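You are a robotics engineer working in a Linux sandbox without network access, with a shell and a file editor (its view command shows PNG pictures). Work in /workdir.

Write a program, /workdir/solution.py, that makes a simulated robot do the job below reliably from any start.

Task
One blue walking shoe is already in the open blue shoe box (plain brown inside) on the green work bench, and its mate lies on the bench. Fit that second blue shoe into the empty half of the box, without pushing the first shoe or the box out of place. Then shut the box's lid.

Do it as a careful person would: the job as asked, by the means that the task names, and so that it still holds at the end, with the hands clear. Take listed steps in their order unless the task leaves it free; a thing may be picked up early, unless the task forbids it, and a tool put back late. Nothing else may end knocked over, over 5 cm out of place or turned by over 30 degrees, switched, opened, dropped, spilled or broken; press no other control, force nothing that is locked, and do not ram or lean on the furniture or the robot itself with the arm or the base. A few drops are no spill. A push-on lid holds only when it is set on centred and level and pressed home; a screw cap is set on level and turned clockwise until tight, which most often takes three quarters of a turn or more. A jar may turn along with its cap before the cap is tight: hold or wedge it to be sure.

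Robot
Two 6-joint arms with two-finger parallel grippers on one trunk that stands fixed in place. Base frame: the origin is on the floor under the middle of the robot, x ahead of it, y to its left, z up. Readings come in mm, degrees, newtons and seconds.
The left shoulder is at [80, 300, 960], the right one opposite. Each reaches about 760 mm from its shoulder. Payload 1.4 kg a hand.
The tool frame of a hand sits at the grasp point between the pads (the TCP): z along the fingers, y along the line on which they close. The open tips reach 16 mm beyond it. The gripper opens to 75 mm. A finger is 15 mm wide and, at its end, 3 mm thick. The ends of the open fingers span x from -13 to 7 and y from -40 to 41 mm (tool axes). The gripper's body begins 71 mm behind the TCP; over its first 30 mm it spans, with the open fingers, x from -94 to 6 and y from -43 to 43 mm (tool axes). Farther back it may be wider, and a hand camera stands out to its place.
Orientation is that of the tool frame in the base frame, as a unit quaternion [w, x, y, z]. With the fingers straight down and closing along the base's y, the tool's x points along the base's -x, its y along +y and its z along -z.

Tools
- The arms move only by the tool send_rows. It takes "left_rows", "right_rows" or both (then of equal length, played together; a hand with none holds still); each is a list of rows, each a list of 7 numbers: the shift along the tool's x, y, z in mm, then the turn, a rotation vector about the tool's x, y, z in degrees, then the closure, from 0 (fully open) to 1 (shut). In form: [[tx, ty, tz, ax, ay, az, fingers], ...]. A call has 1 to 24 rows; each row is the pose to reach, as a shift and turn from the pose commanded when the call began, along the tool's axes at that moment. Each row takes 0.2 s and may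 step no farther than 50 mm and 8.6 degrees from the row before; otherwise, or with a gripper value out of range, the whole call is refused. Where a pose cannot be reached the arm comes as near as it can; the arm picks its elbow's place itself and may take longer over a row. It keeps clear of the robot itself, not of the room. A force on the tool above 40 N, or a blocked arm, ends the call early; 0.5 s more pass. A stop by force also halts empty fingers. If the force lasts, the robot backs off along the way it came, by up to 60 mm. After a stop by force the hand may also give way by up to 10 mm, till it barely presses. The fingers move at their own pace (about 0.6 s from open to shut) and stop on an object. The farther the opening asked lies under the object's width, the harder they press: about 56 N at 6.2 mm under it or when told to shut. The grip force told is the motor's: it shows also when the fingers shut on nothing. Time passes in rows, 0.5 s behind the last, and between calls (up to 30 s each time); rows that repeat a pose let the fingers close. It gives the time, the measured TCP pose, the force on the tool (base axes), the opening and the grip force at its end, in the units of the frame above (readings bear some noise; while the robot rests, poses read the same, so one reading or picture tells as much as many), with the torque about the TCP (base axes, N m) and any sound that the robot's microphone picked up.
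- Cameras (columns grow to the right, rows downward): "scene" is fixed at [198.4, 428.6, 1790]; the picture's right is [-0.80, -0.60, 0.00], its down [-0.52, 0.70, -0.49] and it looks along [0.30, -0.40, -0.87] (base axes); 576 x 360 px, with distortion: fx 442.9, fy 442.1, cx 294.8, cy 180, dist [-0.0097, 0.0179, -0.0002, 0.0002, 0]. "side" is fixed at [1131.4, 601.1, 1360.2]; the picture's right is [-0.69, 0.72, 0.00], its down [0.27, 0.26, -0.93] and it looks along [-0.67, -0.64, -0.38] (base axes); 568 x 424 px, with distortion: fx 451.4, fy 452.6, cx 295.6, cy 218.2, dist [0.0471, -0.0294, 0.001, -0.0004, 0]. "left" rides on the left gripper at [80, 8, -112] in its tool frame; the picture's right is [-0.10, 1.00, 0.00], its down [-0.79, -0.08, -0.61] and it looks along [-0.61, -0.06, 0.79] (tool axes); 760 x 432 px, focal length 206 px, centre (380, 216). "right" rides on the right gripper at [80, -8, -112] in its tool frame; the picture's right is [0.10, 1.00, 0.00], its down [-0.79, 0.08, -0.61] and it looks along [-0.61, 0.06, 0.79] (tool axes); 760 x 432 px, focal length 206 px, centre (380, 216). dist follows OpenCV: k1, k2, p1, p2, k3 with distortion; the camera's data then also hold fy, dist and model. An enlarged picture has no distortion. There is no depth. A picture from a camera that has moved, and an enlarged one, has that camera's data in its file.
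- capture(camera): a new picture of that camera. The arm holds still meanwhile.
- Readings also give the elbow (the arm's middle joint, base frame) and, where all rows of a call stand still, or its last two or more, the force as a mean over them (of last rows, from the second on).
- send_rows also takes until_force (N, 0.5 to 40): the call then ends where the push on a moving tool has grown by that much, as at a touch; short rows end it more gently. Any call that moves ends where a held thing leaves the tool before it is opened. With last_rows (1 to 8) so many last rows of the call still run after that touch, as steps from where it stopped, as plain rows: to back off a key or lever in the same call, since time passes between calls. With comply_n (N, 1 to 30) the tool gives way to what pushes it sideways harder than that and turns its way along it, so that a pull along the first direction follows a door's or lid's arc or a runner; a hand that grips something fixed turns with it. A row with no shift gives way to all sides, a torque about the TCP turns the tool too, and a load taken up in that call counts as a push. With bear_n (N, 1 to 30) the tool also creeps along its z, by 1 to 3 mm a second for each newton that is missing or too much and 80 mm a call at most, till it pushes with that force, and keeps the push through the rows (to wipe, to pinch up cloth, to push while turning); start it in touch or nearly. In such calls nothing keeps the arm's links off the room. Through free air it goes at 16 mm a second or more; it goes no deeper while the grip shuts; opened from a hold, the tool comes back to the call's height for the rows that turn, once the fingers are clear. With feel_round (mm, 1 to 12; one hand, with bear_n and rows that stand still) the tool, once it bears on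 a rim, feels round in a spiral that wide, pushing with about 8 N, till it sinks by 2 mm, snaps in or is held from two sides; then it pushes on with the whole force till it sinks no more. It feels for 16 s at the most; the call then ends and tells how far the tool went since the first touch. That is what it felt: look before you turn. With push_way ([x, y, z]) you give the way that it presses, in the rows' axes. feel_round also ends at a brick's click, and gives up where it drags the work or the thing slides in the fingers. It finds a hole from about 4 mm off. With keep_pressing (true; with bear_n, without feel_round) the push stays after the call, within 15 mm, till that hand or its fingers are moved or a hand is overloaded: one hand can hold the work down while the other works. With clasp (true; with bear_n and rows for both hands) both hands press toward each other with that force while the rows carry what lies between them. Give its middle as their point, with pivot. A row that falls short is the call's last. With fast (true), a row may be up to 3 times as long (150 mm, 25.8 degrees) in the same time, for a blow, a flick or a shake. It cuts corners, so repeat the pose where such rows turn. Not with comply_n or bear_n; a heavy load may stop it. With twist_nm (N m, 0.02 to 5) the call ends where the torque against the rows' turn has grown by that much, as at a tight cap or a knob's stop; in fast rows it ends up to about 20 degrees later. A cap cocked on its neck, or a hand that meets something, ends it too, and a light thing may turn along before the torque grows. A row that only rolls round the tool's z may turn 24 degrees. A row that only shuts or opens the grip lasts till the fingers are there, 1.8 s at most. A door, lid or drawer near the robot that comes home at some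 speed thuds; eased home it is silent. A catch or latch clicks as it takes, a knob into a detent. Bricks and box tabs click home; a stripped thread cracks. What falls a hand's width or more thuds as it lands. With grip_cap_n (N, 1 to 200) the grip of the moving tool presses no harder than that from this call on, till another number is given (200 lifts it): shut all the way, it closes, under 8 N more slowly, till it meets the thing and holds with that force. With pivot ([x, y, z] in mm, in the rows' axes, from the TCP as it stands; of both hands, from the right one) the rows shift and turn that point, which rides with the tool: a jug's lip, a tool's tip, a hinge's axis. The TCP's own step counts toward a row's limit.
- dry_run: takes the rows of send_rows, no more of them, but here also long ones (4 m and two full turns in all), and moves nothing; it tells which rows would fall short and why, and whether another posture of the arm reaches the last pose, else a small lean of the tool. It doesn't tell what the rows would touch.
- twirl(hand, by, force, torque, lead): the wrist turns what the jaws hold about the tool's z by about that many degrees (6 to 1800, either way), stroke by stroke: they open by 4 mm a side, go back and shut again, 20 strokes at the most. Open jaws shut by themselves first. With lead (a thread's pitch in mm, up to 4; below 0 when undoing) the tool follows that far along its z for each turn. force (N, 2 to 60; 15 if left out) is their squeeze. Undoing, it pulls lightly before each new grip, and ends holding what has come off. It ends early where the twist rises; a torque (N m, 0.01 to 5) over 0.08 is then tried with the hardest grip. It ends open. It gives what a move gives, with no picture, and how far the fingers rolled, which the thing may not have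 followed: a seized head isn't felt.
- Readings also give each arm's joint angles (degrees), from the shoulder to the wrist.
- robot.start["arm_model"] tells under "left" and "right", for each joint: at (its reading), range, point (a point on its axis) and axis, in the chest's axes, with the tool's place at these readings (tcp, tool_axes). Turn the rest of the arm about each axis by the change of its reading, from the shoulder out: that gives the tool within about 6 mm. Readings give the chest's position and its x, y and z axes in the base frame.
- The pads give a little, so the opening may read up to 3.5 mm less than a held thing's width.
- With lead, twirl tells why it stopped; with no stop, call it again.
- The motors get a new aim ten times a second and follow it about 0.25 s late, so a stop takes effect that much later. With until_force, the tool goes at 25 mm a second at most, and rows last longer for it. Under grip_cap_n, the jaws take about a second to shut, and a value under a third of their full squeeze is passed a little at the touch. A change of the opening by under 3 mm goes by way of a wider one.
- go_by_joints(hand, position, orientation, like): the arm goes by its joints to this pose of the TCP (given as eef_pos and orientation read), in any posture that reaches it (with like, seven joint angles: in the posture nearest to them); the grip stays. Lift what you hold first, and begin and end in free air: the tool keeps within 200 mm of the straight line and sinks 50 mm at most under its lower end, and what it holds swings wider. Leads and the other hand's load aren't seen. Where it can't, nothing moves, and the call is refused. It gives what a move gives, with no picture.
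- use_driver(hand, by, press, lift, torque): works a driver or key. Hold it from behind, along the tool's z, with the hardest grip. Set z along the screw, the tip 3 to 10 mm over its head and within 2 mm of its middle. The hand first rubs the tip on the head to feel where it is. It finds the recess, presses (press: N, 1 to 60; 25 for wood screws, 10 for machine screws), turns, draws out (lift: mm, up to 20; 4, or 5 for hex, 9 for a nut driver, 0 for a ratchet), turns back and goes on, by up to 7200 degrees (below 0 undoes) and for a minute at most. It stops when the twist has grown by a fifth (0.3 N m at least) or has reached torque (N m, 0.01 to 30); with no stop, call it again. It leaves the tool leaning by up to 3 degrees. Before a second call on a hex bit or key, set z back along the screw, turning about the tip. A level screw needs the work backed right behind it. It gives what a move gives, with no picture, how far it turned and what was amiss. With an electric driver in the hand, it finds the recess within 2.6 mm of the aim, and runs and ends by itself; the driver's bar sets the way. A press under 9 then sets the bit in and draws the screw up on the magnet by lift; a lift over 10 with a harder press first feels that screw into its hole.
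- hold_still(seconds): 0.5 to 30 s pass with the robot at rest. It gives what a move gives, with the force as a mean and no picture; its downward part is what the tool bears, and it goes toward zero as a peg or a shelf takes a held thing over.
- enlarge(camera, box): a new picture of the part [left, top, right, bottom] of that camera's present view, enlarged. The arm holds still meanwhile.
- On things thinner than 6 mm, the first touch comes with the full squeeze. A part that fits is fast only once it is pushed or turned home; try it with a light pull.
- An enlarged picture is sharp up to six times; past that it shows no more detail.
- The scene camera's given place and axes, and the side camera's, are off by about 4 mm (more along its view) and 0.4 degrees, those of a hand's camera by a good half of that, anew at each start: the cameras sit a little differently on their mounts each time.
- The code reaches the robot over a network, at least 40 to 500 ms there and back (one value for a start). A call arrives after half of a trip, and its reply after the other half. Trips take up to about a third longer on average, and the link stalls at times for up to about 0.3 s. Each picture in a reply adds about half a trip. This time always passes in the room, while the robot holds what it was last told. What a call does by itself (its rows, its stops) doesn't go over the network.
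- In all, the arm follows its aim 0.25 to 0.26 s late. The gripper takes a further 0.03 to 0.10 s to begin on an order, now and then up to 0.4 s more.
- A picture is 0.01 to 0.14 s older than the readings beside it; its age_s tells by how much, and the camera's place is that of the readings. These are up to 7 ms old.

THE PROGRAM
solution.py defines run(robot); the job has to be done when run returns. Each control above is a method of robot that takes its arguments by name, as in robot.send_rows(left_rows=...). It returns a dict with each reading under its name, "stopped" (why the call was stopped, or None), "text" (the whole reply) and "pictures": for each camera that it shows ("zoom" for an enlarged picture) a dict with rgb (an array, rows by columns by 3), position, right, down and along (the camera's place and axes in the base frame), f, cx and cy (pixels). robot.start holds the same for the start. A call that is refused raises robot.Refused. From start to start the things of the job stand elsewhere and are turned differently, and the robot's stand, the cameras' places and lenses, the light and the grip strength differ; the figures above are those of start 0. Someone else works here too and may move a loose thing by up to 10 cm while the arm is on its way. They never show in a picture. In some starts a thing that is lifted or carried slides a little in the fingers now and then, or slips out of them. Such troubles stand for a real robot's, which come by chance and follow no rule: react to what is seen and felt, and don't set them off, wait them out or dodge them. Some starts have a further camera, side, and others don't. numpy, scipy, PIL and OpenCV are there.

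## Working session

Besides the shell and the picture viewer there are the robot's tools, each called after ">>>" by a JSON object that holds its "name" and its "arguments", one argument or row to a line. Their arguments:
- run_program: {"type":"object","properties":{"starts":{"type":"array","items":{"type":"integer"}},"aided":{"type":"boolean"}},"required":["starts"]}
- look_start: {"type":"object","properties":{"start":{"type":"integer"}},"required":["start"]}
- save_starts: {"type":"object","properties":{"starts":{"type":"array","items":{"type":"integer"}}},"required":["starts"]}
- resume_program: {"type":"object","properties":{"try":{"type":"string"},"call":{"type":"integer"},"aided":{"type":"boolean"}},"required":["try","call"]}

Start 0 reads:
time_s: 0.0
left_eef_pos: [396.9, 299.8, 885.1]
left_orientation: [0.0, 0.004, 1.0, 0.003]
left_contact_force: [0.0, -0.4, 0.0]
left_moment: [0.0, 0.01, 0.0]
left_finger_gap: 75.0
left_grip_force: 0.1
left_joint angles: [0.3, 26.7, 0.0, 93.3, 60.0, 90.4, -0.3]
left_elbow: [198.9, 299.0, 1196.1]
right_eef_pos: [396.5, -297.7, 884.5]
right_orientation: [-0.002, -0.004, 1.0, 0.003]
right_contact_force: [0.3, -0.2, 0.5]
right_moment: [0.04, -0.05, 0.03]
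right_finger_gap: 75.0
right_grip_force: 0.1
right_joint angles: [0.3, 26.8, 0.0, 93.3, 60.0, 89.7, -0.2]
right_elbow: [199.0, -298.9, 1196.0]
chest position: [-0.1, -0.0, 960.0]
chest axes: [[1.0, 0.0, 0.0], [0.0, 1.0, 0.0], [0.0, 0.0, 1.0]]
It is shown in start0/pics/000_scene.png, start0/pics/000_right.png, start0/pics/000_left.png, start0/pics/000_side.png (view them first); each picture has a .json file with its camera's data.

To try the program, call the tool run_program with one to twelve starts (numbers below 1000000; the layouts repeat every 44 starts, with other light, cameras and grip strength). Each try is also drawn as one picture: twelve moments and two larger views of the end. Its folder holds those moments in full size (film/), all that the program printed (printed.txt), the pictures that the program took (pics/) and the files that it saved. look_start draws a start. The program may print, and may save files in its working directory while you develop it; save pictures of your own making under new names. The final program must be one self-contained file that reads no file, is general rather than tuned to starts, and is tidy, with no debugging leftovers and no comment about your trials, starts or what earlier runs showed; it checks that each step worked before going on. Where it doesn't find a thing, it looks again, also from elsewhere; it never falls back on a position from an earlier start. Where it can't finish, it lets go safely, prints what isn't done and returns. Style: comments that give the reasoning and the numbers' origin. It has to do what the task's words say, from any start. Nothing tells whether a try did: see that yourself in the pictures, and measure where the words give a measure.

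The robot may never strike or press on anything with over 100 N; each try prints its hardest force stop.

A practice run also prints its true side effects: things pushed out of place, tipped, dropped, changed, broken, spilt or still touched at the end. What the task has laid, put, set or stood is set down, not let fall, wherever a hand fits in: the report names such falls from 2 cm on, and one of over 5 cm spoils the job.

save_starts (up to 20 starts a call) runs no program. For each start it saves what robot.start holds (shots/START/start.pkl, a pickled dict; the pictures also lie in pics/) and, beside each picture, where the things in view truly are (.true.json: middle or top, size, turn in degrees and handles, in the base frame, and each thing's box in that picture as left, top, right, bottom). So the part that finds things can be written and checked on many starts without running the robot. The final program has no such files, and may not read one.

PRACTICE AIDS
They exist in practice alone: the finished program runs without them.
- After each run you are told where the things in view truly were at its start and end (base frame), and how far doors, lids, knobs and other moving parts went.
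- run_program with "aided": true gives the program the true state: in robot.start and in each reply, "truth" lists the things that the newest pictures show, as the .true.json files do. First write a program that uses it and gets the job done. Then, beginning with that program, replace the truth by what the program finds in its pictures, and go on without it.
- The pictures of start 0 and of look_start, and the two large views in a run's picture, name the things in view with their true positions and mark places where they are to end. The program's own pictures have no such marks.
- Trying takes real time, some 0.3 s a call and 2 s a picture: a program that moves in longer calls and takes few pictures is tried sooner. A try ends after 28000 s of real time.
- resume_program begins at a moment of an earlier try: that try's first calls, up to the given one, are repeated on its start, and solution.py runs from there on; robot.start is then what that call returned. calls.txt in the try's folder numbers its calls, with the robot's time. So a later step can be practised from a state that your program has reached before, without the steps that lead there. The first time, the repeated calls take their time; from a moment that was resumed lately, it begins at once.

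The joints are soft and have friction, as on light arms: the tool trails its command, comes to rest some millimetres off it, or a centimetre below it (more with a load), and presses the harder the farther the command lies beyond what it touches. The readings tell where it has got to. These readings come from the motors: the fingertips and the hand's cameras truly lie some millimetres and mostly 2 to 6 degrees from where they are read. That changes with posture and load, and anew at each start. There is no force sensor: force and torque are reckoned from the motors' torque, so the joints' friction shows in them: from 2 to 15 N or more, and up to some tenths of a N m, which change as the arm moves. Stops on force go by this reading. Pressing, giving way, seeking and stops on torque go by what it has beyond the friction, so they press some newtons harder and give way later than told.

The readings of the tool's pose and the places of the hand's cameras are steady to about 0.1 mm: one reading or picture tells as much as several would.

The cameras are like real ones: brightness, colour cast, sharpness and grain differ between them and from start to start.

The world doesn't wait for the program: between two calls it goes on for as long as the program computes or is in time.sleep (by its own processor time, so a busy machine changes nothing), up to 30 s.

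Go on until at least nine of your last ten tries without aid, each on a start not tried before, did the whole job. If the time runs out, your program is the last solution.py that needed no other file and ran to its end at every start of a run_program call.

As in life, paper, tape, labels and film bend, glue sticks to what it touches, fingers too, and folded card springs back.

```bash
cd /workdir; ls -laR . | head -50; cat start0/pics/*.json; nproc; free -g; python3 -c "import cv2, scipy, numpy; print(cv2.__version__, scipy.__version__, numpy.__version__)"; pip list 2>/dev/null
```

```text
.:
total 16
drwxr-xr-x  4 agent agent 4096 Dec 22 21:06 .
drwxr-xr-x 22 root  root  4096 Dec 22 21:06 ..
drwxr-xr-x  2 agent agent 4096 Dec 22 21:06 pics
drwxr-xr-x  3 agent agent 4096 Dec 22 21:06 start0

./pics:
total 8
drwxr-xr-x 2 agent agent 4096 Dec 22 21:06 .
drwxr-xr-x 4 agent agent 4096 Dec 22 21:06 ..

./start0:
total 12
drwxr-xr-x 3 agent agent 4096 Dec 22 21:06 .
drwxr-xr-x 4 agent agent 4096 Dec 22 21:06 ..
drwxr-xr-x 2 agent agent 4096 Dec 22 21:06 pics

./start0/pics:
total 1568
drwxr-xr-x 2 agent agent   4096 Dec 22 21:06 .
drwxr-xr-x 3 agent agent   4096 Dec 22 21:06 ..
-rw-r--r-- 1 agent agent    195 Jan  1  1970 000_left.json
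-rw-r--r-- 1 agent agent 487903 Jan  1  1970 000_left.png
-rw-r--r-- 1 agent agent    194 Jan  1  1970 000_right.json
-rw-r--r-- 1 agent agent 433591 Jan  1  1970 000_right.png
-rw-r--r-- 1 agent agent    276 Jan  1  1970 000_scene.json
-rw-r--r-- 1 agent agent 342433 Jan  1  1970 000_scene.png
-rw-r--r-- 1 agent agent    275 Jan  1  1970 000_side.json
-rw-r--r-- 1 agent agent 307416 Jan  1  1970 000_side.png
{"position": [317.1, 307.5, 998.7], "right": [0.1077, 0.9942, 0.0075], "down": [0.7858, -0.0897, 0.612], "along": [0.6091, -0.0601, -0.7908], "f": 206.4, "cx": 380.0, "cy": 216.0, "age_s": 0.048}{"position": [317.6, -305.9, 996.6], "right": [-0.1057, 0.9944, 0.0061], "down": [0.7878, 0.08, 0.6107], "along": [0.6068, 0.0694, -0.7919], "f": 206.4, "cx": 380.0, "cy": 216.0, "age_s": 0.029}{"position": [198.4, 428.6, 1790.0], "right": [-0.8003, -0.5996, 0.0], "down": [-0.5212, 0.6956, -0.4945], "along": [0.2965, -0.3957, -0.8692], "f": 442.9, "cx": 294.8, "cy": 180.0, "fy": 442.1, "dist": [-0.0097, 0.0179, -0.0002, 0.0002, 0], "model": "radial", "age_s": 0.096}{"position": [1131.4, 601.1, 1360.2], "right": [-0.6901, 0.7237, 0.0], "down": [0.2726, 0.2599, -0.9264], "along": [-0.6704, -0.6393, -0.3766], "f": 451.4, "cx": 295.6, "cy": 218.2, "fy": 452.6, "dist": [0.0471, -0.0294, 0.001, -0.0004, 0], "model": "radial", "age_s": 0.096}2
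               total        used        free      shared  buff/cache   available
Mem:               3           0           3           0           0           3
Swap:              0           0           0
4.12.0 1.16.1 2.3.5
```

View /workdir/start0/pics/000_scene.png

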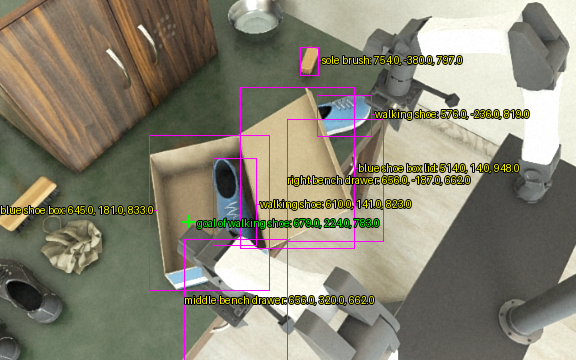

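View /workdir/start0/pics/000_right.png

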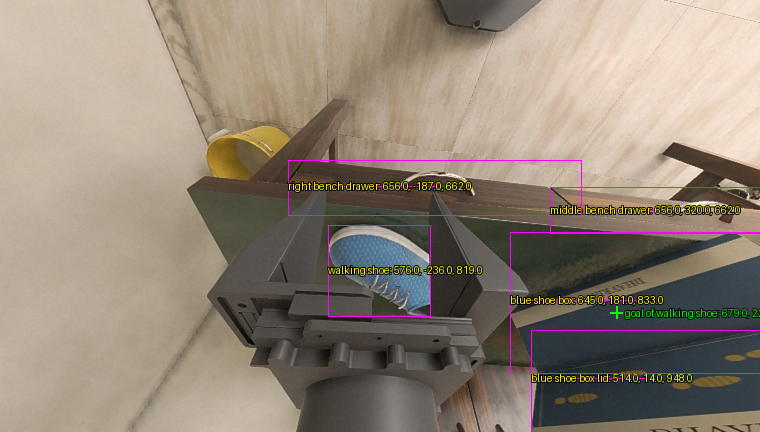

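View /workdir/start0/pics/000_left.png

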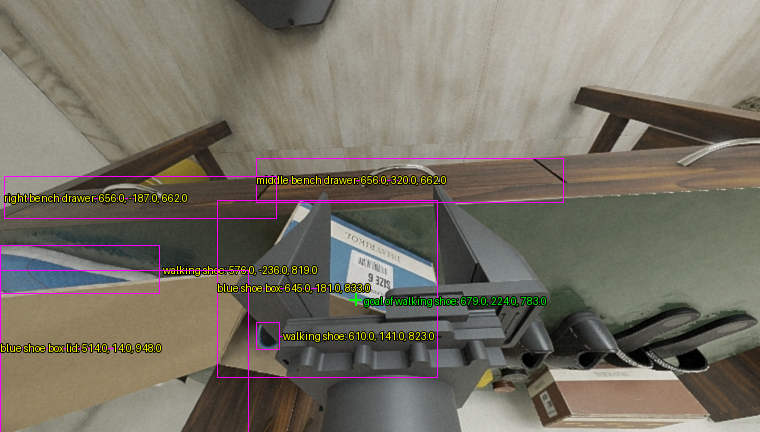

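View /workdir/start0/pics/000_side.png

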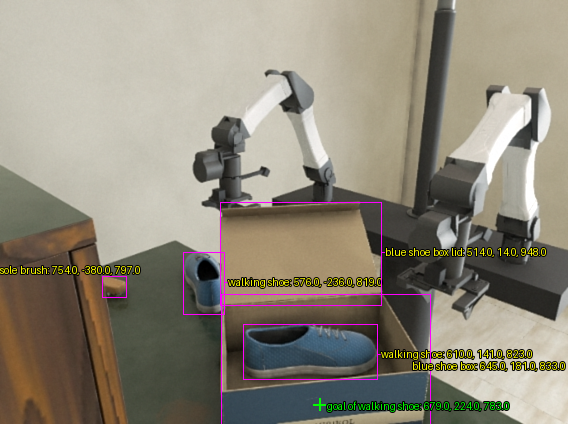

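>>> {"name": "save_starts", "arguments": {
  "starts": [0,1,2,3,4,5,6,7,8,9,10,11,12,13,14,15,16,17,18,19]
}}

```text
shots/0: start.pkl, pics/000_scene.true.json, pics/000_right.true.json, pics/000_left.true.json, pics/000_side.true.json
shots/1: start.pkl, pics/000_scene.true.json, pics/000_right.true.json, pics/000_left.true.json, pics/000_side.true.json
shots/2: start.pkl, pics/000_scene.true.json, pics/000_right.true.json, pics/000_left.true.json, pics/000_side.true.json
shots/3: start.pkl, pics/000_scene.true.json, pics/000_right.true.json, pics/000_left.true.json, pics/000_side.true.json
shots/4: start.pkl, pics/000_scene.true.json, pics/000_right.true.json, pics/000_left.true.json, pics/000_side.true.json
shots/5: start.pkl, pics/000_scene.true.json, pics/000_right.true.json, pics/000_left.true.json, pics/000_side.true.json
shots/6: start.pkl, pics/000_scene.true.json, pics/000_right.true.json, pics/000_left.true.json, pics/000_side.true.json
shots/7: start.pkl, pics/000_scene.true.json, pics/000_right.true.json, pics/000_left.true.json, pics/000_side.true.json
shots/8: start.pkl, pics/000_scene.true.json, pics/000_right.true.json, pics/000_left.true.json, pics/000_side.true.json
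shots/9: start.pkl, pics/000_scene.true.json, pics/000_right.true.json, pics/000_left.true.json, pics/000_side.true.json
shots/10: start.pkl, pics/000_scene.true.json, pics/000_right.true.json, pics/000_left.true.json, pics/000_side.true.json
shots/11: start.pkl, pics/000_scene.true.json, pics/000_right.true.json, pics/000_left.true.json, pics/000_side.true.json
shots/12: start.pkl, pics/000_scene.true.json, pics/000_right.true.json, pics/000_left.true.json, pics/000_side.true.json
shots/13: start.pkl, pics/000_scene.true.json, pics/000_right.true.json, pics/000_left.true.json, pics/000_side.true.json
shots/14: start.pkl, pics/000_scene.true.json, pics/000_right.true.json, pics/000_left.true.json, pics/000_side.true.json
shots/15: start.pkl, pics/000_scene.true.json, pics/000_right.true.json, pics/000_left.true.json, pics/000_side.true.json
shots/16: start.pkl, pics/000_scene.true.json, pics/000_right.true.json, pics/000_left.true.json, pics/000_side.true.json
shots/17: start.pkl, pics/000_scene.true.json, pics/000_right.true.json, pics/000_left.true.json, pics/000_side.true.json
shots/18: start.pkl, pics/000_scene.true.json, pics/000_right.true.json, pics/000_left.true.json, pics/000_side.true.json
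shots/19: start.pkl, pics/000_scene.true.json, pics/000_right.true.json, pics/000_left.true.json, pics/000_side.true.json
```

>>> {"name": "save_starts", "arguments": {
  "starts": [20,21,22,23,24,25,26,27,28,29,30,31]
}}

```text
shots/20: start.pkl, pics/000_scene.true.json, pics/000_right.true.json, pics/000_left.true.json, pics/000_side.true.json
shots/21: start.pkl, pics/000_scene.true.json, pics/000_right.true.json, pics/000_left.true.json, pics/000_side.true.json
shots/22: start.pkl, pics/000_scene.true.json, pics/000_right.true.json, pics/000_left.true.json, pics/000_side.true.json
shots/23: start.pkl, pics/000_scene.true.json, pics/000_right.true.json, pics/000_left.true.json, pics/000_side.true.json
shots/24: start.pkl, pics/000_scene.true.json, pics/000_right.true.json, pics/000_left.true.json, pics/000_side.true.json
shots/25: start.pkl, pics/000_scene.true.json, pics/000_right.true.json, pics/000_left.true.json, pics/000_side.true.json
shots/26: start.pkl, pics/000_scene.true.json, pics/000_right.true.json, pics/000_left.true.json, pics/000_side.true.json
shots/27: start.pkl, pics/000_scene.true.json, pics/000_right.true.json, pics/000_left.true.json, pics/000_side.true.json
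shots/28: start.pkl, pics/000_scene.true.json, pics/000_right.true.json, pics/000_left.true.json, pics/000_side.true.json
shots/29: start.pkl, pics/000_scene.true.json, pics/000_right.true.json, pics/000_left.true.json, pics/000_side.true.json
shots/30: start.pkl, pics/000_scene.true.json, pics/000_right.true.json, pics/000_left.true.json, pics/000_side.true.json
shots/31: start.pkl, pics/000_scene.true.json, pics/000_right.true.json, pics/000_left.true.json, pics/000_side.true.json
```

```bash
cd /workdir; ls shots/0 shots/0/pics; for f in shots/0/pics/*.true.json; do echo $f; cat $f; echo; done; python3 -c "
import pickle
d=pickle.load(open('shots/0/start.pkl','rb'))
for k,v in d.items():
    if k=='pictures':
        for c,p in v.items(): print(c,{a:(b.shape if hasattr(b,'shape') else b) for a,b in p.items()})
    else: print(k,':',v)
"
```

```text
shots/0:
pics
start.pkl

shots/0/pics:
000_left.json
000_left.png
000_left.true.json
000_right.json
000_right.png
000_right.true.json
000_scene.json
000_scene.png
000_scene.true.json
000_side.json
000_side.png
000_side.true.json
shots/0/pics/000_left.true.json
{"time_s": 0.0, "things": [{"name": "walking shoe", "centre": [576.0, -236.0, 819.0], "size": [250.0, 89.0, 78.0], "yaw": -118.0, "tilt": 0, "foot_top_z": [780.0, 858.0], "box": [0, 245, 159, 293]}, {"name": "blue shoe box", "top": [645.0, 181.0, 783.0], "size": [299.0, 210.0], "yaw": 142.0}, {"name": "blue shoe box lid", "centre": [514.0, 14.0, 948.0], "handles": [[465.0, -49.0, 994.0]], "moves": "turns", "axis": [0.79, -0.62, 0.0], "pivot": [577.0, 94.0, 888.0], "now": 150.0, "shut_open": [0.0, 150.0], "box": [0, 270, 248, 432]}, {"name": "walking shoe", "centre": [610.0, 141.0, 823.0], "size": [250.0, 89.0, 78.0], "yaw": 142.0, "tilt": 0, "foot_top_z": [784.0, 862.0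], "box": [256, 322, 279, 349]}, {"name": "blue shoe box", "centre": [645.0, 181.0, 833.0], "size": [311.0, 222.0, 107.0], "yaw": 142.0, "tilt": 0, "foot_top_z": [780.0, 887.0], "box": [217, 200, 437, 377]}, {"name": "middle bench drawer", "centre": [656.0, 320.0, 662.0], "handles": [[469.0, 320.0, 677.0]], "moves": "slides", "axis": [-1.0, 0.0, 0.0], "now": 0.0, "shut_open": [0.0, 330.0], "box": [256, 158, 563, 202]}, {"name": "right bench drawer", "centre": [656.0, -187.0, 662.0], "handles": [[469.0, -187.0, 677.0]], "moves": "slides", "axis": [-1.0, 0.0, 0.0], "now": 0.0, "shut_open": [0.0, 330.0], "box": [4, 176, 276, 218]}, {"name": "sole brush", "centre": [754.0, -380.0, 797.0], "size": [95.0, 36.0, 34.0], "yaw": -70.0, "tilt": 0, "foot_top_z": [780.0, 814.0]}]}
shots/0/pics/000_right.true.json
{"time_s": 0.0, "things": [{"name": "walking shoe", "centre": [576.0, -236.0, 819.0], "size": [250.0, 89.0, 78.0], "yaw": -118.0, "tilt": 0, "foot_top_z": [780.0, 858.0], "box": [328, 225, 430, 316]}, {"name": "blue shoe box", "top": [645.0, 181.0, 783.0], "size": [299.0, 210.0], "yaw": 142.0}, {"name": "blue shoe box lid", "centre": [514.0, 14.0, 948.0], "handles": [[465.0, -49.0, 994.0]], "moves": "turns", "axis": [0.79, -0.62, 0.0], "pivot": [577.0, 94.0, 888.0], "now": 150.0, "shut_open": [0.0, 150.0], "box": [531, 330, 760, 432]}, {"name": "walking shoe", "centre": [610.0, 141.0, 823.0], "size": [250.0, 89.0, 78.0], "yaw": 142.0, "tilt": 0, "foot_top_z": [784.0, 862.0]}, {"name": "blue shoe box", "centre": [645.0, 181.0, 833.0], "size": [311.0, 222.0, 107.0], "yaw": 142.0, "tilt": 0, "foot_top_z": [780.0, 887.0], "box": [510, 232, 760, 373]}, {"name": "middle bench drawer", "centre": [656.0, 320.0, 662.0], "handles": [[469.0, 320.0, 677.0]], "moves": "slides", "axis": [-1.0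, 0.0, 0.0], "now": 0.0, "shut_open": [0.0, 330.0], "box": [550, 187, 760, 233]}, {"name": "right bench drawer", "centre": [656.0, -187.0, 662.0], "handles": [[469.0, -187.0, 677.0]], "moves": "slides", "axis": [-1.0, 0.0, 0.0], "now": 0.0, "shut_open": [0.0, 330.0], "box": [288, 160, 581, 215]}, {"name": "sole brush", "centre": [754.0, -380.0, 797.0], "size": [95.0, 36.0, 34.0], "yaw": -70.0, "tilt": 0, "foot_top_z": [780.0, 814.0]}]}
shots/0/pics/000_scene.true.json
{"time_s": 0.0, "things": [{"name": "walking shoe", "centre": [576.0, -236.0, 819.0], "size": [250.0, 89.0, 78.0], "yaw": -118.0, "tilt": 0, "foot_top_z": [780.0, 858.0], "box": [317, 95, 371, 136]}, {"name": "blue shoe box", "top": [645.0, 181.0, 783.0], "size": [299.0, 210.0], "yaw": 142.0}, {"name": "blue shoe box lid", "centre": [514.0, 14.0, 948.0], "handles": [[465.0, -49.0, 994.0]], "moves": "turns", "axis": [0.79, -0.62, 0.0], "pivot": [577.0, 94.0, 888.0], "now": 150.0, "shut_open": [0.0, 150.0], "box": [240, 87, 354, 248]}, {"name": "walking shoe", "centre": [610.0, 141.0, 823.0], "size": [250.0, 89.0, 78.0], "yaw": 142.0, "tilt": 0, "foot_top_z": [784.0, 862.0], "box": [213, 158, 256, 245]}, {"name": "blue shoe box", "centre": [645.0, 181.0, 833.0], "size": [311.0, 222.0, 107.0], "yaw": 142.0, "tilt": 0, "foot_top_z": [780.0, 887.0], "box": [149, 135, 269, 290]}, {"name": "middle bench drawer", "centre": [656.0, 320.0, 662.0], "handles": [[469.0, 320.0, 677.0]], "moves": "slides", "axis": [-1.0, 0.0, 0.0], "now": 0.0, "shut_open": [0.0, 330.0], "box": [184, 239, 287, 364]}, {"name": "right bench drawer", "centre": [656.0, -187.0, 662.0], "handles": [[469.0, -187.0, 677.0]], "moves": "slides", "axis": [-1.0, 0.0, 0.0], "now": 0.0, "shut_open": [0.0, 330.0], "box": [287, 119, 383, 241]}, {"name": "sole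 brush", "centre": [754.0, -380.0, 797.0], "size": [95.0, 36.0, 34.0], "yaw": -70.0, "tilt": 0, "foot_top_z": [780.0, 814.0], "box": [300, 47, 318, 75]}]}
shots/0/pics/000_side.true.json
{"time_s": 0.0, "things": [{"name": "walking shoe", "centre": [576.0, -236.0, 819.0], "size": [250.0, 89.0, 78.0], "yaw": -118.0, "tilt": 0, "foot_top_z": [780.0, 858.0], "box": [183, 252, 224, 314]}, {"name": "blue shoe box", "top": [645.0, 181.0, 783.0], "size": [299.0, 210.0], "yaw": 142.0}, {"name": "blue shoe box lid", "centre": [514.0, 14.0, 948.0], "handles": [[465.0, -49.0, 994.0]], "moves": "turns", "axis": [0.79, -0.62, 0.0], "pivot": [577.0, 94.0, 888.0], "now": 150.0, "shut_open": [0.0, 150.0], "box": [220, 202, 381, 305]}, {"name": "walking shoe", "centre": [610.0, 141.0, 823.0], "size": [250.0, 89.0, 78.0], "yaw": 142.0, "tilt": 0, "foot_top_z": [784.0, 862.0], "box": [243, 324, 377, 379]}, {"name": "blue shoe box", "centre": [645.0, 181.0, 833.0], "size": [311.0, 222.0, 107.0], "yaw": 142.0, "tilt": 0, "foot_top_z": [780.0, 887.0], "box": [221, 294, 430, 439]}, {"name": "middle bench drawer", "centre": [656.0, 320.0, 662.0], "handles": [[469.0, 320.0, 677.0]], "moves": "slides", "axis": [-1.0, 0.0, 0.0], "now": 0.0, "shut_open": [0.0, 330.0]}, {"name": "right bench drawer", "centre": [656.0, -187.0, 662.0], "handles": [[469.0, -187.0, 677.0]], "moves": "slides", "axis": [-1.0, 0.0, 0.0], "now": 0.0, "shut_open": [0.0, 330.0]}, {"name": "sole brush", "centre": [754.0, -380.0, 797.0], "size": [95.0, 36.0, 34.0], "yaw": -70.0, "tilt": 0, "foot_top_z": [780.0, 814.0], "box": [102, 276, 126, 297]}]}
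stopped : None
text : time_s: 0.0
left_eef_pos: [396.9, 299.8, 885.1]
left_orientation: [0.0, 0.004, 1.0, 0.003]
left_contact_force: [0.0, -0.4, 0.0]
left_moment: [0.0, 0.01, 0.0]
left_finger_gap: 75.0
left_grip_force: 0.1
left_joint angles: [0.3, 26.7, 0.0, 93.3, 60.0, 90.4, -0.3]
left_elbow: [198.9, 299.0, 1196.1]
right_eef_pos: [396.5, -297.7, 884.5]
right_orientation: [-0.002, -0.004, 1.0, 0.003]
right_contact_force: [0.3, -0.2, 0.5]
right_moment: [0.04, -0.05, 0.03]
right_finger_gap: 75.0
right_grip_force: 0.1
right_joint angles: [0.3, 26.8, 0.0, 93.3, 60.0, 89.7, -0.2]
right_elbow: [199.0, -298.9, 1196.0]
chest position: [-0.1, -0.0, 960.0]
chest axes: [[1.0, 0.0, 0.0], [0.0, 1.0, 0.0], [0.0, 0.0, 1.0]]
time_s : 0.0
left_eef_pos : [396.9, 299.8, 885.1]
left_orientation : [0.0, 0.004, 1.0, 0.003]
left_contact_force : [0.0, -0.4, 0.0]
left_moment : [0.0, 0.01, 0.0]
left_finger_gap : 75.0
left_grip_force : 0.1
left_joint angles : [0.3, 26.7, 0.0, 93.3, 60.0, 90.4, -0.3]
left_elbow : [198.9, 299.0, 1196.1]
right_eef_pos : [396.5, -297.7, 884.5]
right_orientation : [-0.002, -0.004, 1.0, 0.003]
right_contact_force : [0.3, -0.2, 0.5]
right_moment : [0.04, -0.05, 0.03]
right_finger_gap : 75.0
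right_grip_force : 0.1
right_joint angles : [0.3, 26.8, 0.0, 93.3, 60.0, 89.7, -0.2]
right_elbow : [199.0, -298.9, 1196.0]
chest position : [-0.1, -0.0, 960.0]
chest axes : [[1.0, 0.0, 0.0], [0.0, 1.0, 0.0], [0.0, 0.0, 1.0]]
scene {'position': (3,), 'right': (3,), 'down': (3,), 'along': (3,), 'f': 442.9, 'cx': 294.8, 'cy': 180.0, 'fy': 442.1, 'dist': (5,), 'model': 'radial', 'age_s': 0.096, 'rgb': (360, 576, 3)}
right {'position': (3,), 'right': (3,), 'down': (3,), 'along': (3,), 'f': 206.4, 'cx': 380.0, 'cy': 216.0, 'age_s': 0.029, 'rgb': (432, 760, 3)}
left {'position': (3,), 'right': (3,), 'down': (3,), 'along': (3,), 'f': 206.4, 'cx': 380.0, 'cy': 216.0, 'age_s': 0.048, 'rgb': (432, 760, 3)}
side {'position': (3,), 'right': (3,), 'down': (3,), 'along': (3,), 'f': 451.4, 'cx': 295.6, 'cy': 218.2, 'fy': 452.6, 'dist': (5,), 'model': 'radial', 'age_s': 0.096, 'rgb': (424, 568, 3)}
arm_model : {'left': {'at': [0.26, 26.69, 0.0, 93.27, 60.01, 90.38, -0.27], 'range': [[-148.0, 173.0], [-88.0, 118.0], [0.0, 0.0], [2.0, 175.0], [-88.0, 88.0], [2.0, 178.0], [-118.0, 118.0]], 'point': [[60.0, 300.0, -40.9], [80.0, 299.9, 0.0], [80.0, 299.9, 0.0], [198.6, 299.3, 235.9], [440.8, 298.2, 165.5], [480.3, 298.1, 91.5], [440.8, 298.5, 56.2]], 'axis': [[0.0, 0.0, -1.0], [0.0046, 1.0, 0.0], [0.0, 0.0, 0.0], [0.0046, 1.0, 0.0], [0.0046, 1.0, 0.0], [1.0, -0.0046, 0.0004], [-0.0004, -0.0067, 1.0]], 'slides': [False, False, False, False, False, False, False], 'tcp': [396.9, 299.8, -74.8], 'tool_axes': [[-1.0, 0.0092, -0.0004], [0.0092, 0.9999, 0.0067], [0.0004, 0.0067, -1.0]]}, 'right': {'at': [0.29, 26.83, 0.0, 93.3, 60.02, 89.71, -0.25], 'range': [[-148.0, 173.0], [-88.0, 118.0], [0.0, 0.0], [2.0, 175.0], [-88.0, 88.0], [2.0, 178.0], [-118.0, 118.0]], 'point': [[60.0, -300.0, -40.9], [80.0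, -299.9, 0.0], [80.0, -299.9, 0.0], [199.2, -299.3, 235.6], [441.2, -298.1, 164.5], [480.5, -297.9, 90.4], [440.9, -297.9, 55.2]], 'axis': [[0.0, 0.0, 1.0], [-0.005, 1.0, 0.0], [0.0, 0.0, 0.0], [-0.005, 1.0, 0.0], [-0.005, 1.0, 0.0], [-1.0, -0.005, 0.0027], [-0.0027, 0.005, -1.0]], 'slides': [False, False, False, False, False, False, False], 'tcp': [396.5, -297.7, -75.7], 'tool_axes': [[-1.0, -0.0094, 0.0026], [-0.0093, 0.9999, 0.0051], [-0.0027, 0.005, -1.0]]}}
```

```bash
cd /workdir; mkdir -p dev; cat > dev/common.py <<'EOF'
import pickle, json, glob, os, numpy as np, cv2
def load(s):
    d=pickle.load(open(f'/workdir/shots/{s}/start.pkl','rb'))
    th=[]
    for f in sorted(glob.glob(f'/workdir/shots/{s}/pics/*.true.json')):
        t=json.load(open(f))['things']
        if len(t)>len(th): th=t
    return d,th
def parse(th):
    box=[t for t in th if t['name'].endswith('shoe box') and 'centre' in t and 'blue' in t['name']][0]
    inner=[t for t in th if t['name'].endswith('shoe box') and 'top' in t][0]
    lid=[t for t in th if t['name'].endswith('box lid')][0]
    sh=[t for t in th if t['name']=='walking shoe']
    sh.sort(key=lambda t:np.hypot(t['centre'][0]-box['centre'][0],t['centre'][1]-box['centre'][1]))
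    return dict(box=box,inner=inner,lid=lid,first=sh[0],second=sh[-1],n=len(sh))
def starts():
    return sorted(int(s) for s in os.listdir('/workdir/shots'))
EOF
cd dev; python3 -c "
from common import *
for s in starts():
    d,th=load(s); p=parse(th)
    b=p['box'];l=p['lid'];f=p['first'];g=p['second']
    print(s,'box',b['centre'],b['size'],b['yaw'],b['foot_top_z'],p['inner']['size'],'lid',l['pivot'],l['axis'],l['now'],l['shut_open'],l['handles'],'\n    1st',f['centre'],f['size'],f['yaw'],f['tilt'],'2nd',g['centre'],g['yaw'],g['tilt'],p['n'],'chest',d['chest position'],d['left_eef_pos'],list(d['pictures']),d['pictures']['scene']['position'],d['pictures']['scene']['rgb'].shape,d['pictures']['scene']['f'],d['pictures']['left']['f'],d['pictures']['left']['rgb'].shape)
"
python3 -c "
from common import *
S=starts()
for k in range(0,len(S),12):
    ims=[]
    for s in S[k:k+12]:
        d,_=load(s); im=cv2.resize(d['pictures']['scene']['rgb'][:,:,::-1],(576,360)).copy(); cv2.putText(im,str(s),(5,25),0,0.9,(0,0,255),2); ims.append(im)
    while len(ims)%3: ims.append(np.zeros_like(ims[0]))
    cv2.imwrite(f'/tmp/scene{k}.png',np.vstack([np.hstack(ims[i:i+3]) for i in range(0,len(ims),3)]))
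"
```

```text
0 box [645.0, 181.0, 833.0] [311.0, 222.0, 107.0] 142.0 [780.0, 887.0] [299.0, 210.0] lid [577.0, 94.0, 888.0] [0.79, -0.62, 0.0] 150.0 [0.0, 150.0] [[465.0, -49.0, 994.0]] 
    1st [610.0, 141.0, 823.0] [250.0, 89.0, 78.0] 142.0 0 2nd [576.0, -236.0, 819.0] -118.0 0 2 chest [-0.1, -0.0, 960.0] [396.9, 299.8, 885.1] ['scene', 'right', 'left', 'side'] [ 198.4  428.6 1790. ] (360, 576, 3) 442.9 206.4 (432, 760, 3)
1 box [568.0, -85.0, 833.0] [311.0, 222.0, 107.0] 21.0 [780.0, 887.0] [299.0, 210.0] lid [528.0, 19.0, 888.0] [-0.93, -0.36, 0.0] 150.0 [0.0, 150.0] [[463.0, 188.0, 994.0]] 
    1st [552.0, -35.0, 823.0] [250.0, 89.0, 78.0] 21.0 0 2nd [498.0, -432.0, 819.0] 164.0 0 2 chest [-0.0, 0.1, 960.1] [398.9, 299.2, 884.2] ['scene', 'right', 'left', 'side'] [ 173.5 -722.3 1774.6] (360, 576, 3) 289.8 206.4 (432, 760, 3)
2 box [586.0, 78.0, 833.0] [311.0, 222.0, 107.0] -177.0 [780.0, 887.0] [299.0, 210.0] lid [591.0, -33.0, 888.0] [1.0, 0.05, 0.0] 150.0 [0.0, 150.0] [[599.0, -214.0, 994.0]] 
    1st [585.0, 25.0, 823.0] [250.0, 89.0, 78.0] -177.0 0 2nd [483.0, -281.0, 819.0] -161.0 0 2 chest [-0.1, -0.0, 960.0] [396.9, 303.3, 885.7] ['scene', 'right', 'left', 'side'] [ 873.4 -652.7 1511.6] (360, 576, 3) 322.9 206.4 (432, 760, 3)
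3 box [614.0, 127.0, 833.0] [311.0, 222.0, 107.0] 72.0 [780.0, 887.0] [299.0, 210.0] lid [508.0, 161.0, 888.0] [-0.31, -0.95, 0.0] 150.0 [0.0, 150.0] [[335.0, 217.0, 994.0]] 
    1st [564.0, 146.0, 823.0] [250.0, 89.0, 78.0] 72.0 0 2nd [482.0, -175.0, 819.0] -30.0 0 2 chest [0.0, -0.0, 960.0] [378.4, 411.9, 886.6] ['scene', 'right', 'left', 'side'] [ 604.1  708.7 1642.9] (360, 576, 3) 479.3 206.4 (432, 760, 3)Traceback (most recent call last):
  File "<string>", line 4, in <module>
    d,th=load(s); p=parse(th)
                    ~~~~~^^^^
  File "/workdir/dev/common.py", line 11, in parse
    inner=[t for t in th if t['name'].endswith('shoe box') and 'top' in t][0]
          ~~~~~~~~~~~~~~~~~~~~~~~~~~~~~~~~~~~~~~~~~~~~~~~~~~~~~~~~~~~~~~~~^^^
IndexError: list index out of range
```

View /tmp/scene0.png

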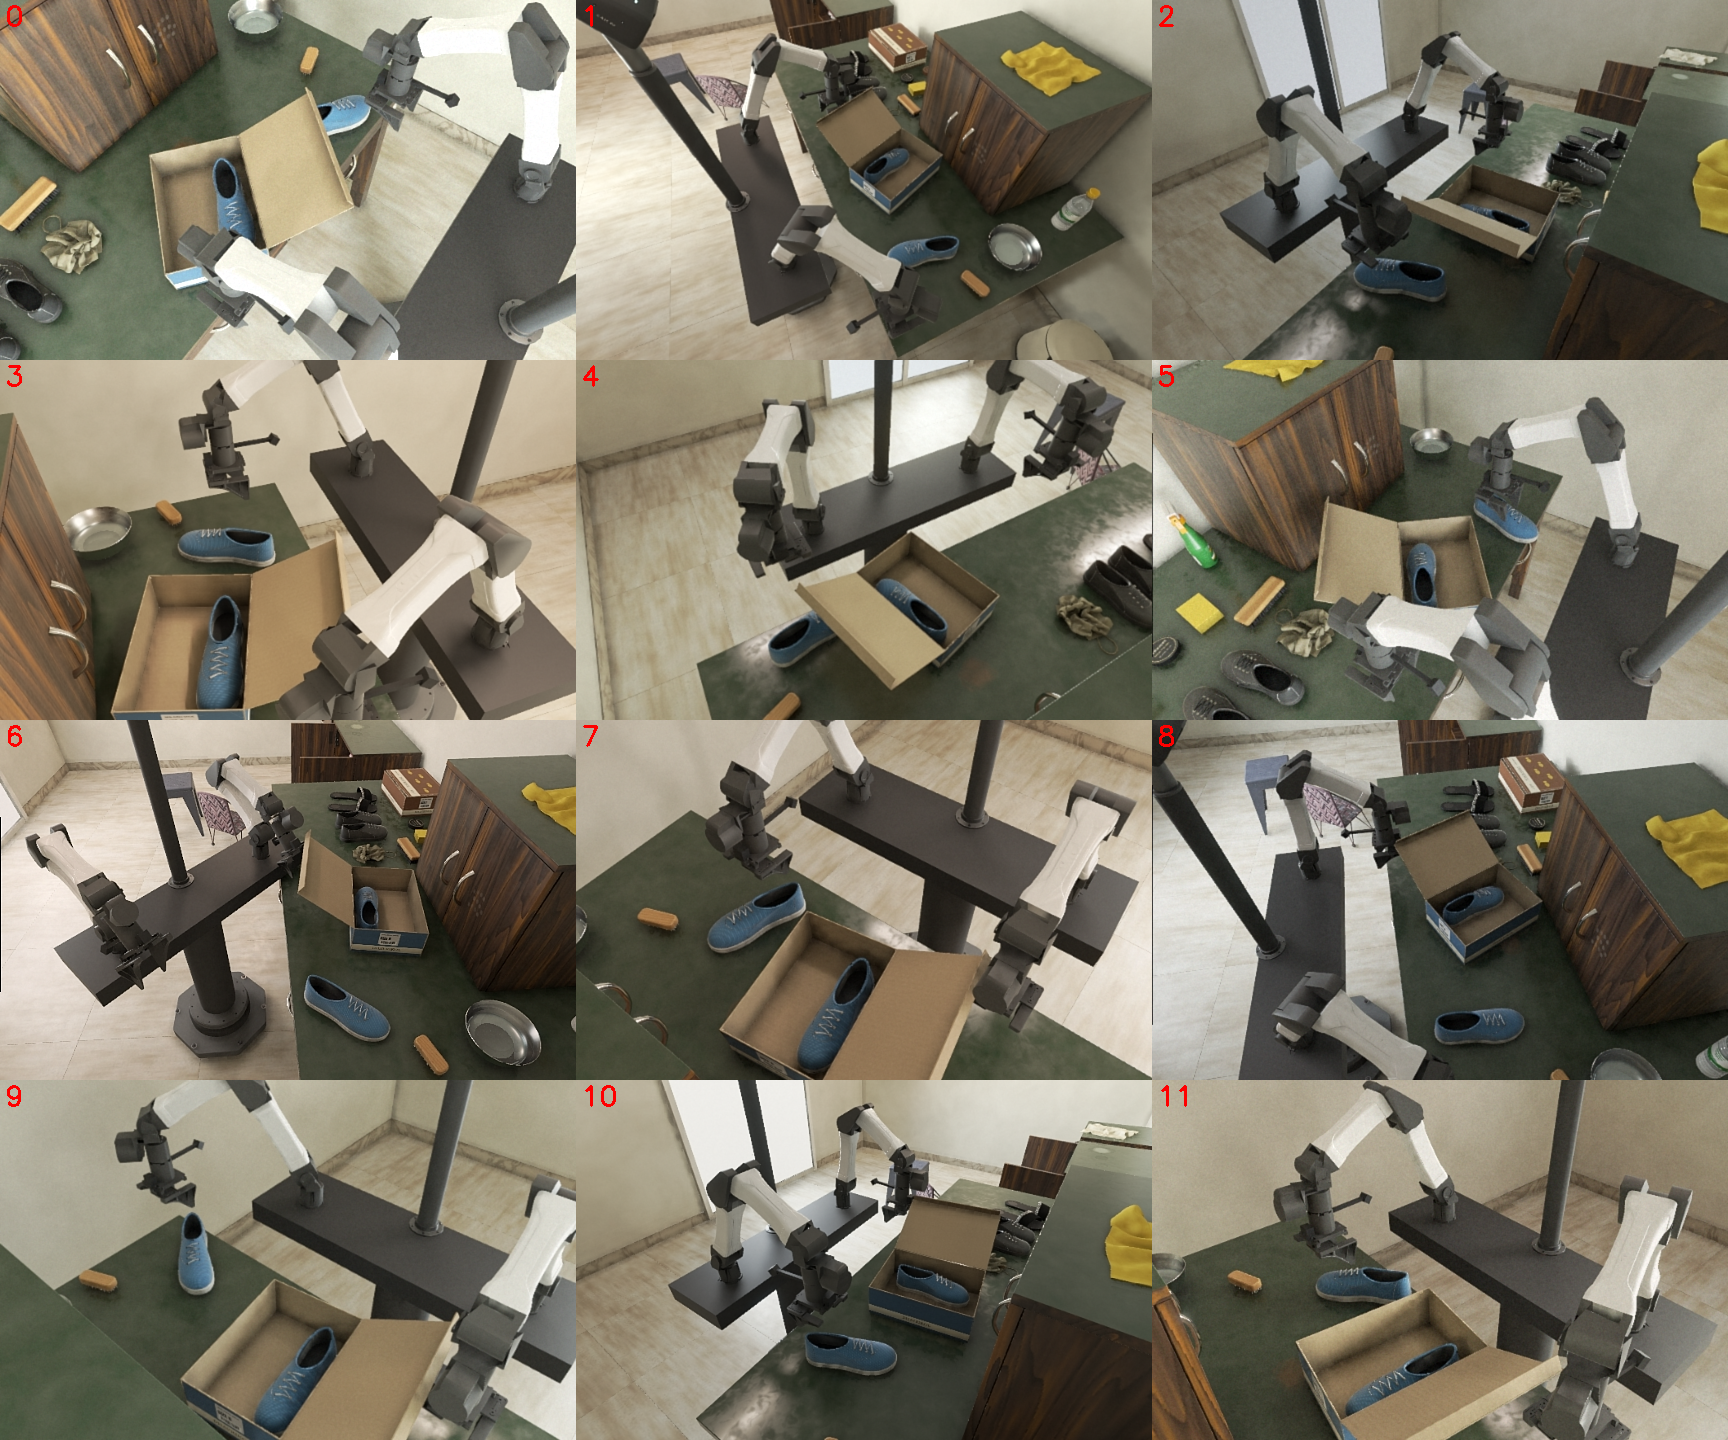

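```bash
cd /workdir/dev; sed -i "s/    inner=\[t for t in th if t\['name'\].endswith('shoe box') and 'top' in t\]\[0\]/    inner=None/" common.py; python3 -c "
from common import *
for s in starts():
    d,th=load(s); p=parse(th)
    b=p['box'];l=p['lid'];f=p['first'];g=p['second']
    y=np.radians(b['yaw']);R=np.array([[np.cos(y),np.sin(y)],[-np.sin(y),np.cos(y)]])
    rel=lambda q:np.round(R@(np.array(q[:2])-b['centre'][:2]))
    dr=[t for t in th if 'drawer' in t['name']]
    print(s,'box',b['centre'],b['size']==[311,222,107],b['yaw'],'piv',rel(l['pivot']),l['now'],'H',l['handles'][0],'1st',rel(f['centre']),f['size']==[250,89,78],f['yaw']-b['yaw'],f['tilt'],'2nd',g['centre'],g['yaw'],g['tilt'],p['n'],'bench',round(np.degrees(np.arctan2(-dr[0]['axis'][1],-dr[0]['axis'][0]))) if dr else None)
for s in starts():
    d,th=load(s)
    print(s,d['chest position'],d['left_eef_pos'],d['right_eef_pos'],list(d['pictures'])[3:],d['pictures']['scene']['position'],d['pictures']['scene']['f'],d['pictures']['side']['position'],d['pictures']['side']['f'],d['pictures']['side']['rgb'].shape,d['pictures']['left']['f'])
names=set()
for s in starts():
    d,th=load(s); names|={t['name'] for t in th}
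print(names)
"
```

```text
0 box [645.0, 181.0, 833.0] True 142.0 piv [  0. 110.] 150.0 H [465.0, -49.0, 994.0] 1st [ 3. 53.] True 0.0 0 2nd [576.0, -236.0, 819.0] -118.0 0 2 bench 0
1 box [568.0, -85.0, 833.0] True 21.0 piv [ -0. 111.] 150.0 H [463.0, 188.0, 994.0] 1st [ 3. 52.] True 0.0 0 2nd [498.0, -432.0, 819.0] 164.0 0 2 bench 0
2 box [586.0, 78.0, 833.0] True -177.0 piv [  1. 111.] 150.0 H [599.0, -214.0, 994.0] 1st [ 4. 53.] True 0.0 0 2nd [483.0, -281.0, 819.0] -161.0 0 2 bench 0
3 box [614.0, 127.0, 833.0] True 72.0 piv [ -0. 111.] 150.0 H [335.0, 217.0, 994.0] 1st [ 3. 53.] True 0.0 0 2nd [482.0, -175.0, 819.0] -30.0 0 2 bench None
4 box [412.0, -128.0, 833.0] True -166.0 piv [ -1. 112.] 150.0 H [485.0, -411.0, 994.0] 1st [ 3. 53.] True 0.0 0 2nd [346.0, -435.0, 819.0] 101.0 0 2 bench 0
5 box [488.0, -29.0, 833.0] True -53.0 piv [  0. 111.] 150.0 H [722.0, 147.0, 994.0] 1st [ 3. 53.] True 0.0 0 2nd [424.0, -340.0, 819.0] 164.0 0 2 bench 0
6 box [569.0, 368.0, 833.0] True 125.0 piv [  1. 111.] 143.3 H [339.0, 209.0, 1014.0] 1st [ 3. 54.] True 0.0 0 2nd [675.0, -19.0, 819.0] 5.0 0 2 bench 45
7 box [599.0, -7.0, 833.0] True 9.0 piv [  0. 111.] 150.0 H [555.0, 282.0, 994.0] 1st [ 2. 53.] True 0.0 0 2nd [509.0, -271.0, 819.0] -23.0 0 2 bench 0
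8 box [626.0, 38.0, 833.0] True 24.0 piv [ -0. 111.] 150.0 H [508.0, 305.0, 994.0] 1st [ 3. 52.] True 0.0 0 2nd [525.0, -335.0, 819.0] -6.0 0 2 bench 0
9 box [516.0, -26.0, 833.0] True 8.0 piv [  1. 111.] 150.0 H [478.0, 264.0, 994.0] 1st [ 3. 53.] True 0.0 0 2nd [386.0, -429.0, 819.0] 49.0 0 2 bench 0
10 box [611.0, 13.0, 833.0] True 9.0 piv [ -1. 111.] 150.0 H [564.0, 302.0, 994.0] 1st [ 2. 52.] True 0.0 0 2nd [534.0, -299.0, 819.0] 25.0 0 2 bench 0
11 box [495.0, 37.0, 833.0] True -8.0 piv [  1. 111.] 150.0 H [537.0, 326.0, 994.0] 1st [ 3. 53.] True 0.0 0 2nd [383.0, -243.0, 819.0] -53.0 0 2 bench None
12 box [567.0, 56.0, 833.0] True -29.0 piv [  0. 111.] 150.0 H [710.0, 311.0, 994.0] 1st [ 3. 52.] True 0.0 0 2nd [438.0, -221.0, 819.0] 5.0 0 2 bench 0
13 box [506.0, 39.0, 833.0] True -86.0 piv [ -1. 111.] 150.0 H [798.0, 61.0, 994.0] 1st [ 3. 53.] True 0.0 0 2nd [479.0, -208.0, 819.0] 180.0 0 2 bench 0
14 box [567.0, 34.0, 833.0] True -9.0 piv [  1. 111.] 150.0 H [613.0, 323.0, 994.0] 1st [ 3. 53.] True 0.0 0 2nd [388.0, -243.0, 819.0] 49.0 0 2 bench 0
15 box [525.0, -56.0, 833.0] True -7.0 piv [  0. 111.] 150.0 H [563.0, 234.0, 994.0] 1st [ 4. 53.] True 0.0 0 2nd [510.0, -330.0, 819.0] -167.0 0 2 bench 0
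16 box [617.0, 56.0, 833.0] True -19.0 piv [  1. 111.] 150.0 H [714.0, 332.0, 994.0] 1st [ 3. 53.] True 0.0 0 2nd [588.0, -267.0, 819.0] 87.0 0 2 bench 0
17 box [600.0, 62.0, 833.0] True 175.0 piv [  0. 111.] 150.0 H [574.0, -229.0, 994.0] 1st [ 3. 52.] True 0.0 0 2nd [450.0, -194.0, 819.0] 177.0 0 2 bench 0
18 box [489.0, -4.0, 833.0] True 3.0 piv [ -1. 111.] 150.0 H [472.0, 288.0, 994.0] 1st [ 3. 53.] True 0.0 0 2nd [445.0, -281.0, 819.0] -79.0 0 2 bench 0Traceback (most recent call last):
  File "<string>", line 4, in <module>
    d,th=load(s); p=parse(th)
                    ~~~~~^^^^
  File "/workdir/dev/common.py", line 10, in parse
    box=[t for t in th if t['name'].endswith('shoe box') and 'centre' in t and 'blue' in t['name']][0]
        ~~~~~~~~~~~~~~~~~~~~~~~~~~~~~~~~~~~~~~~~~~~~~~~~~~~~~~~~~~~~~~~~~~~~~~~~~~~~~~~~~~~~~~~~~~~^^^
IndexError: list index out of range
```

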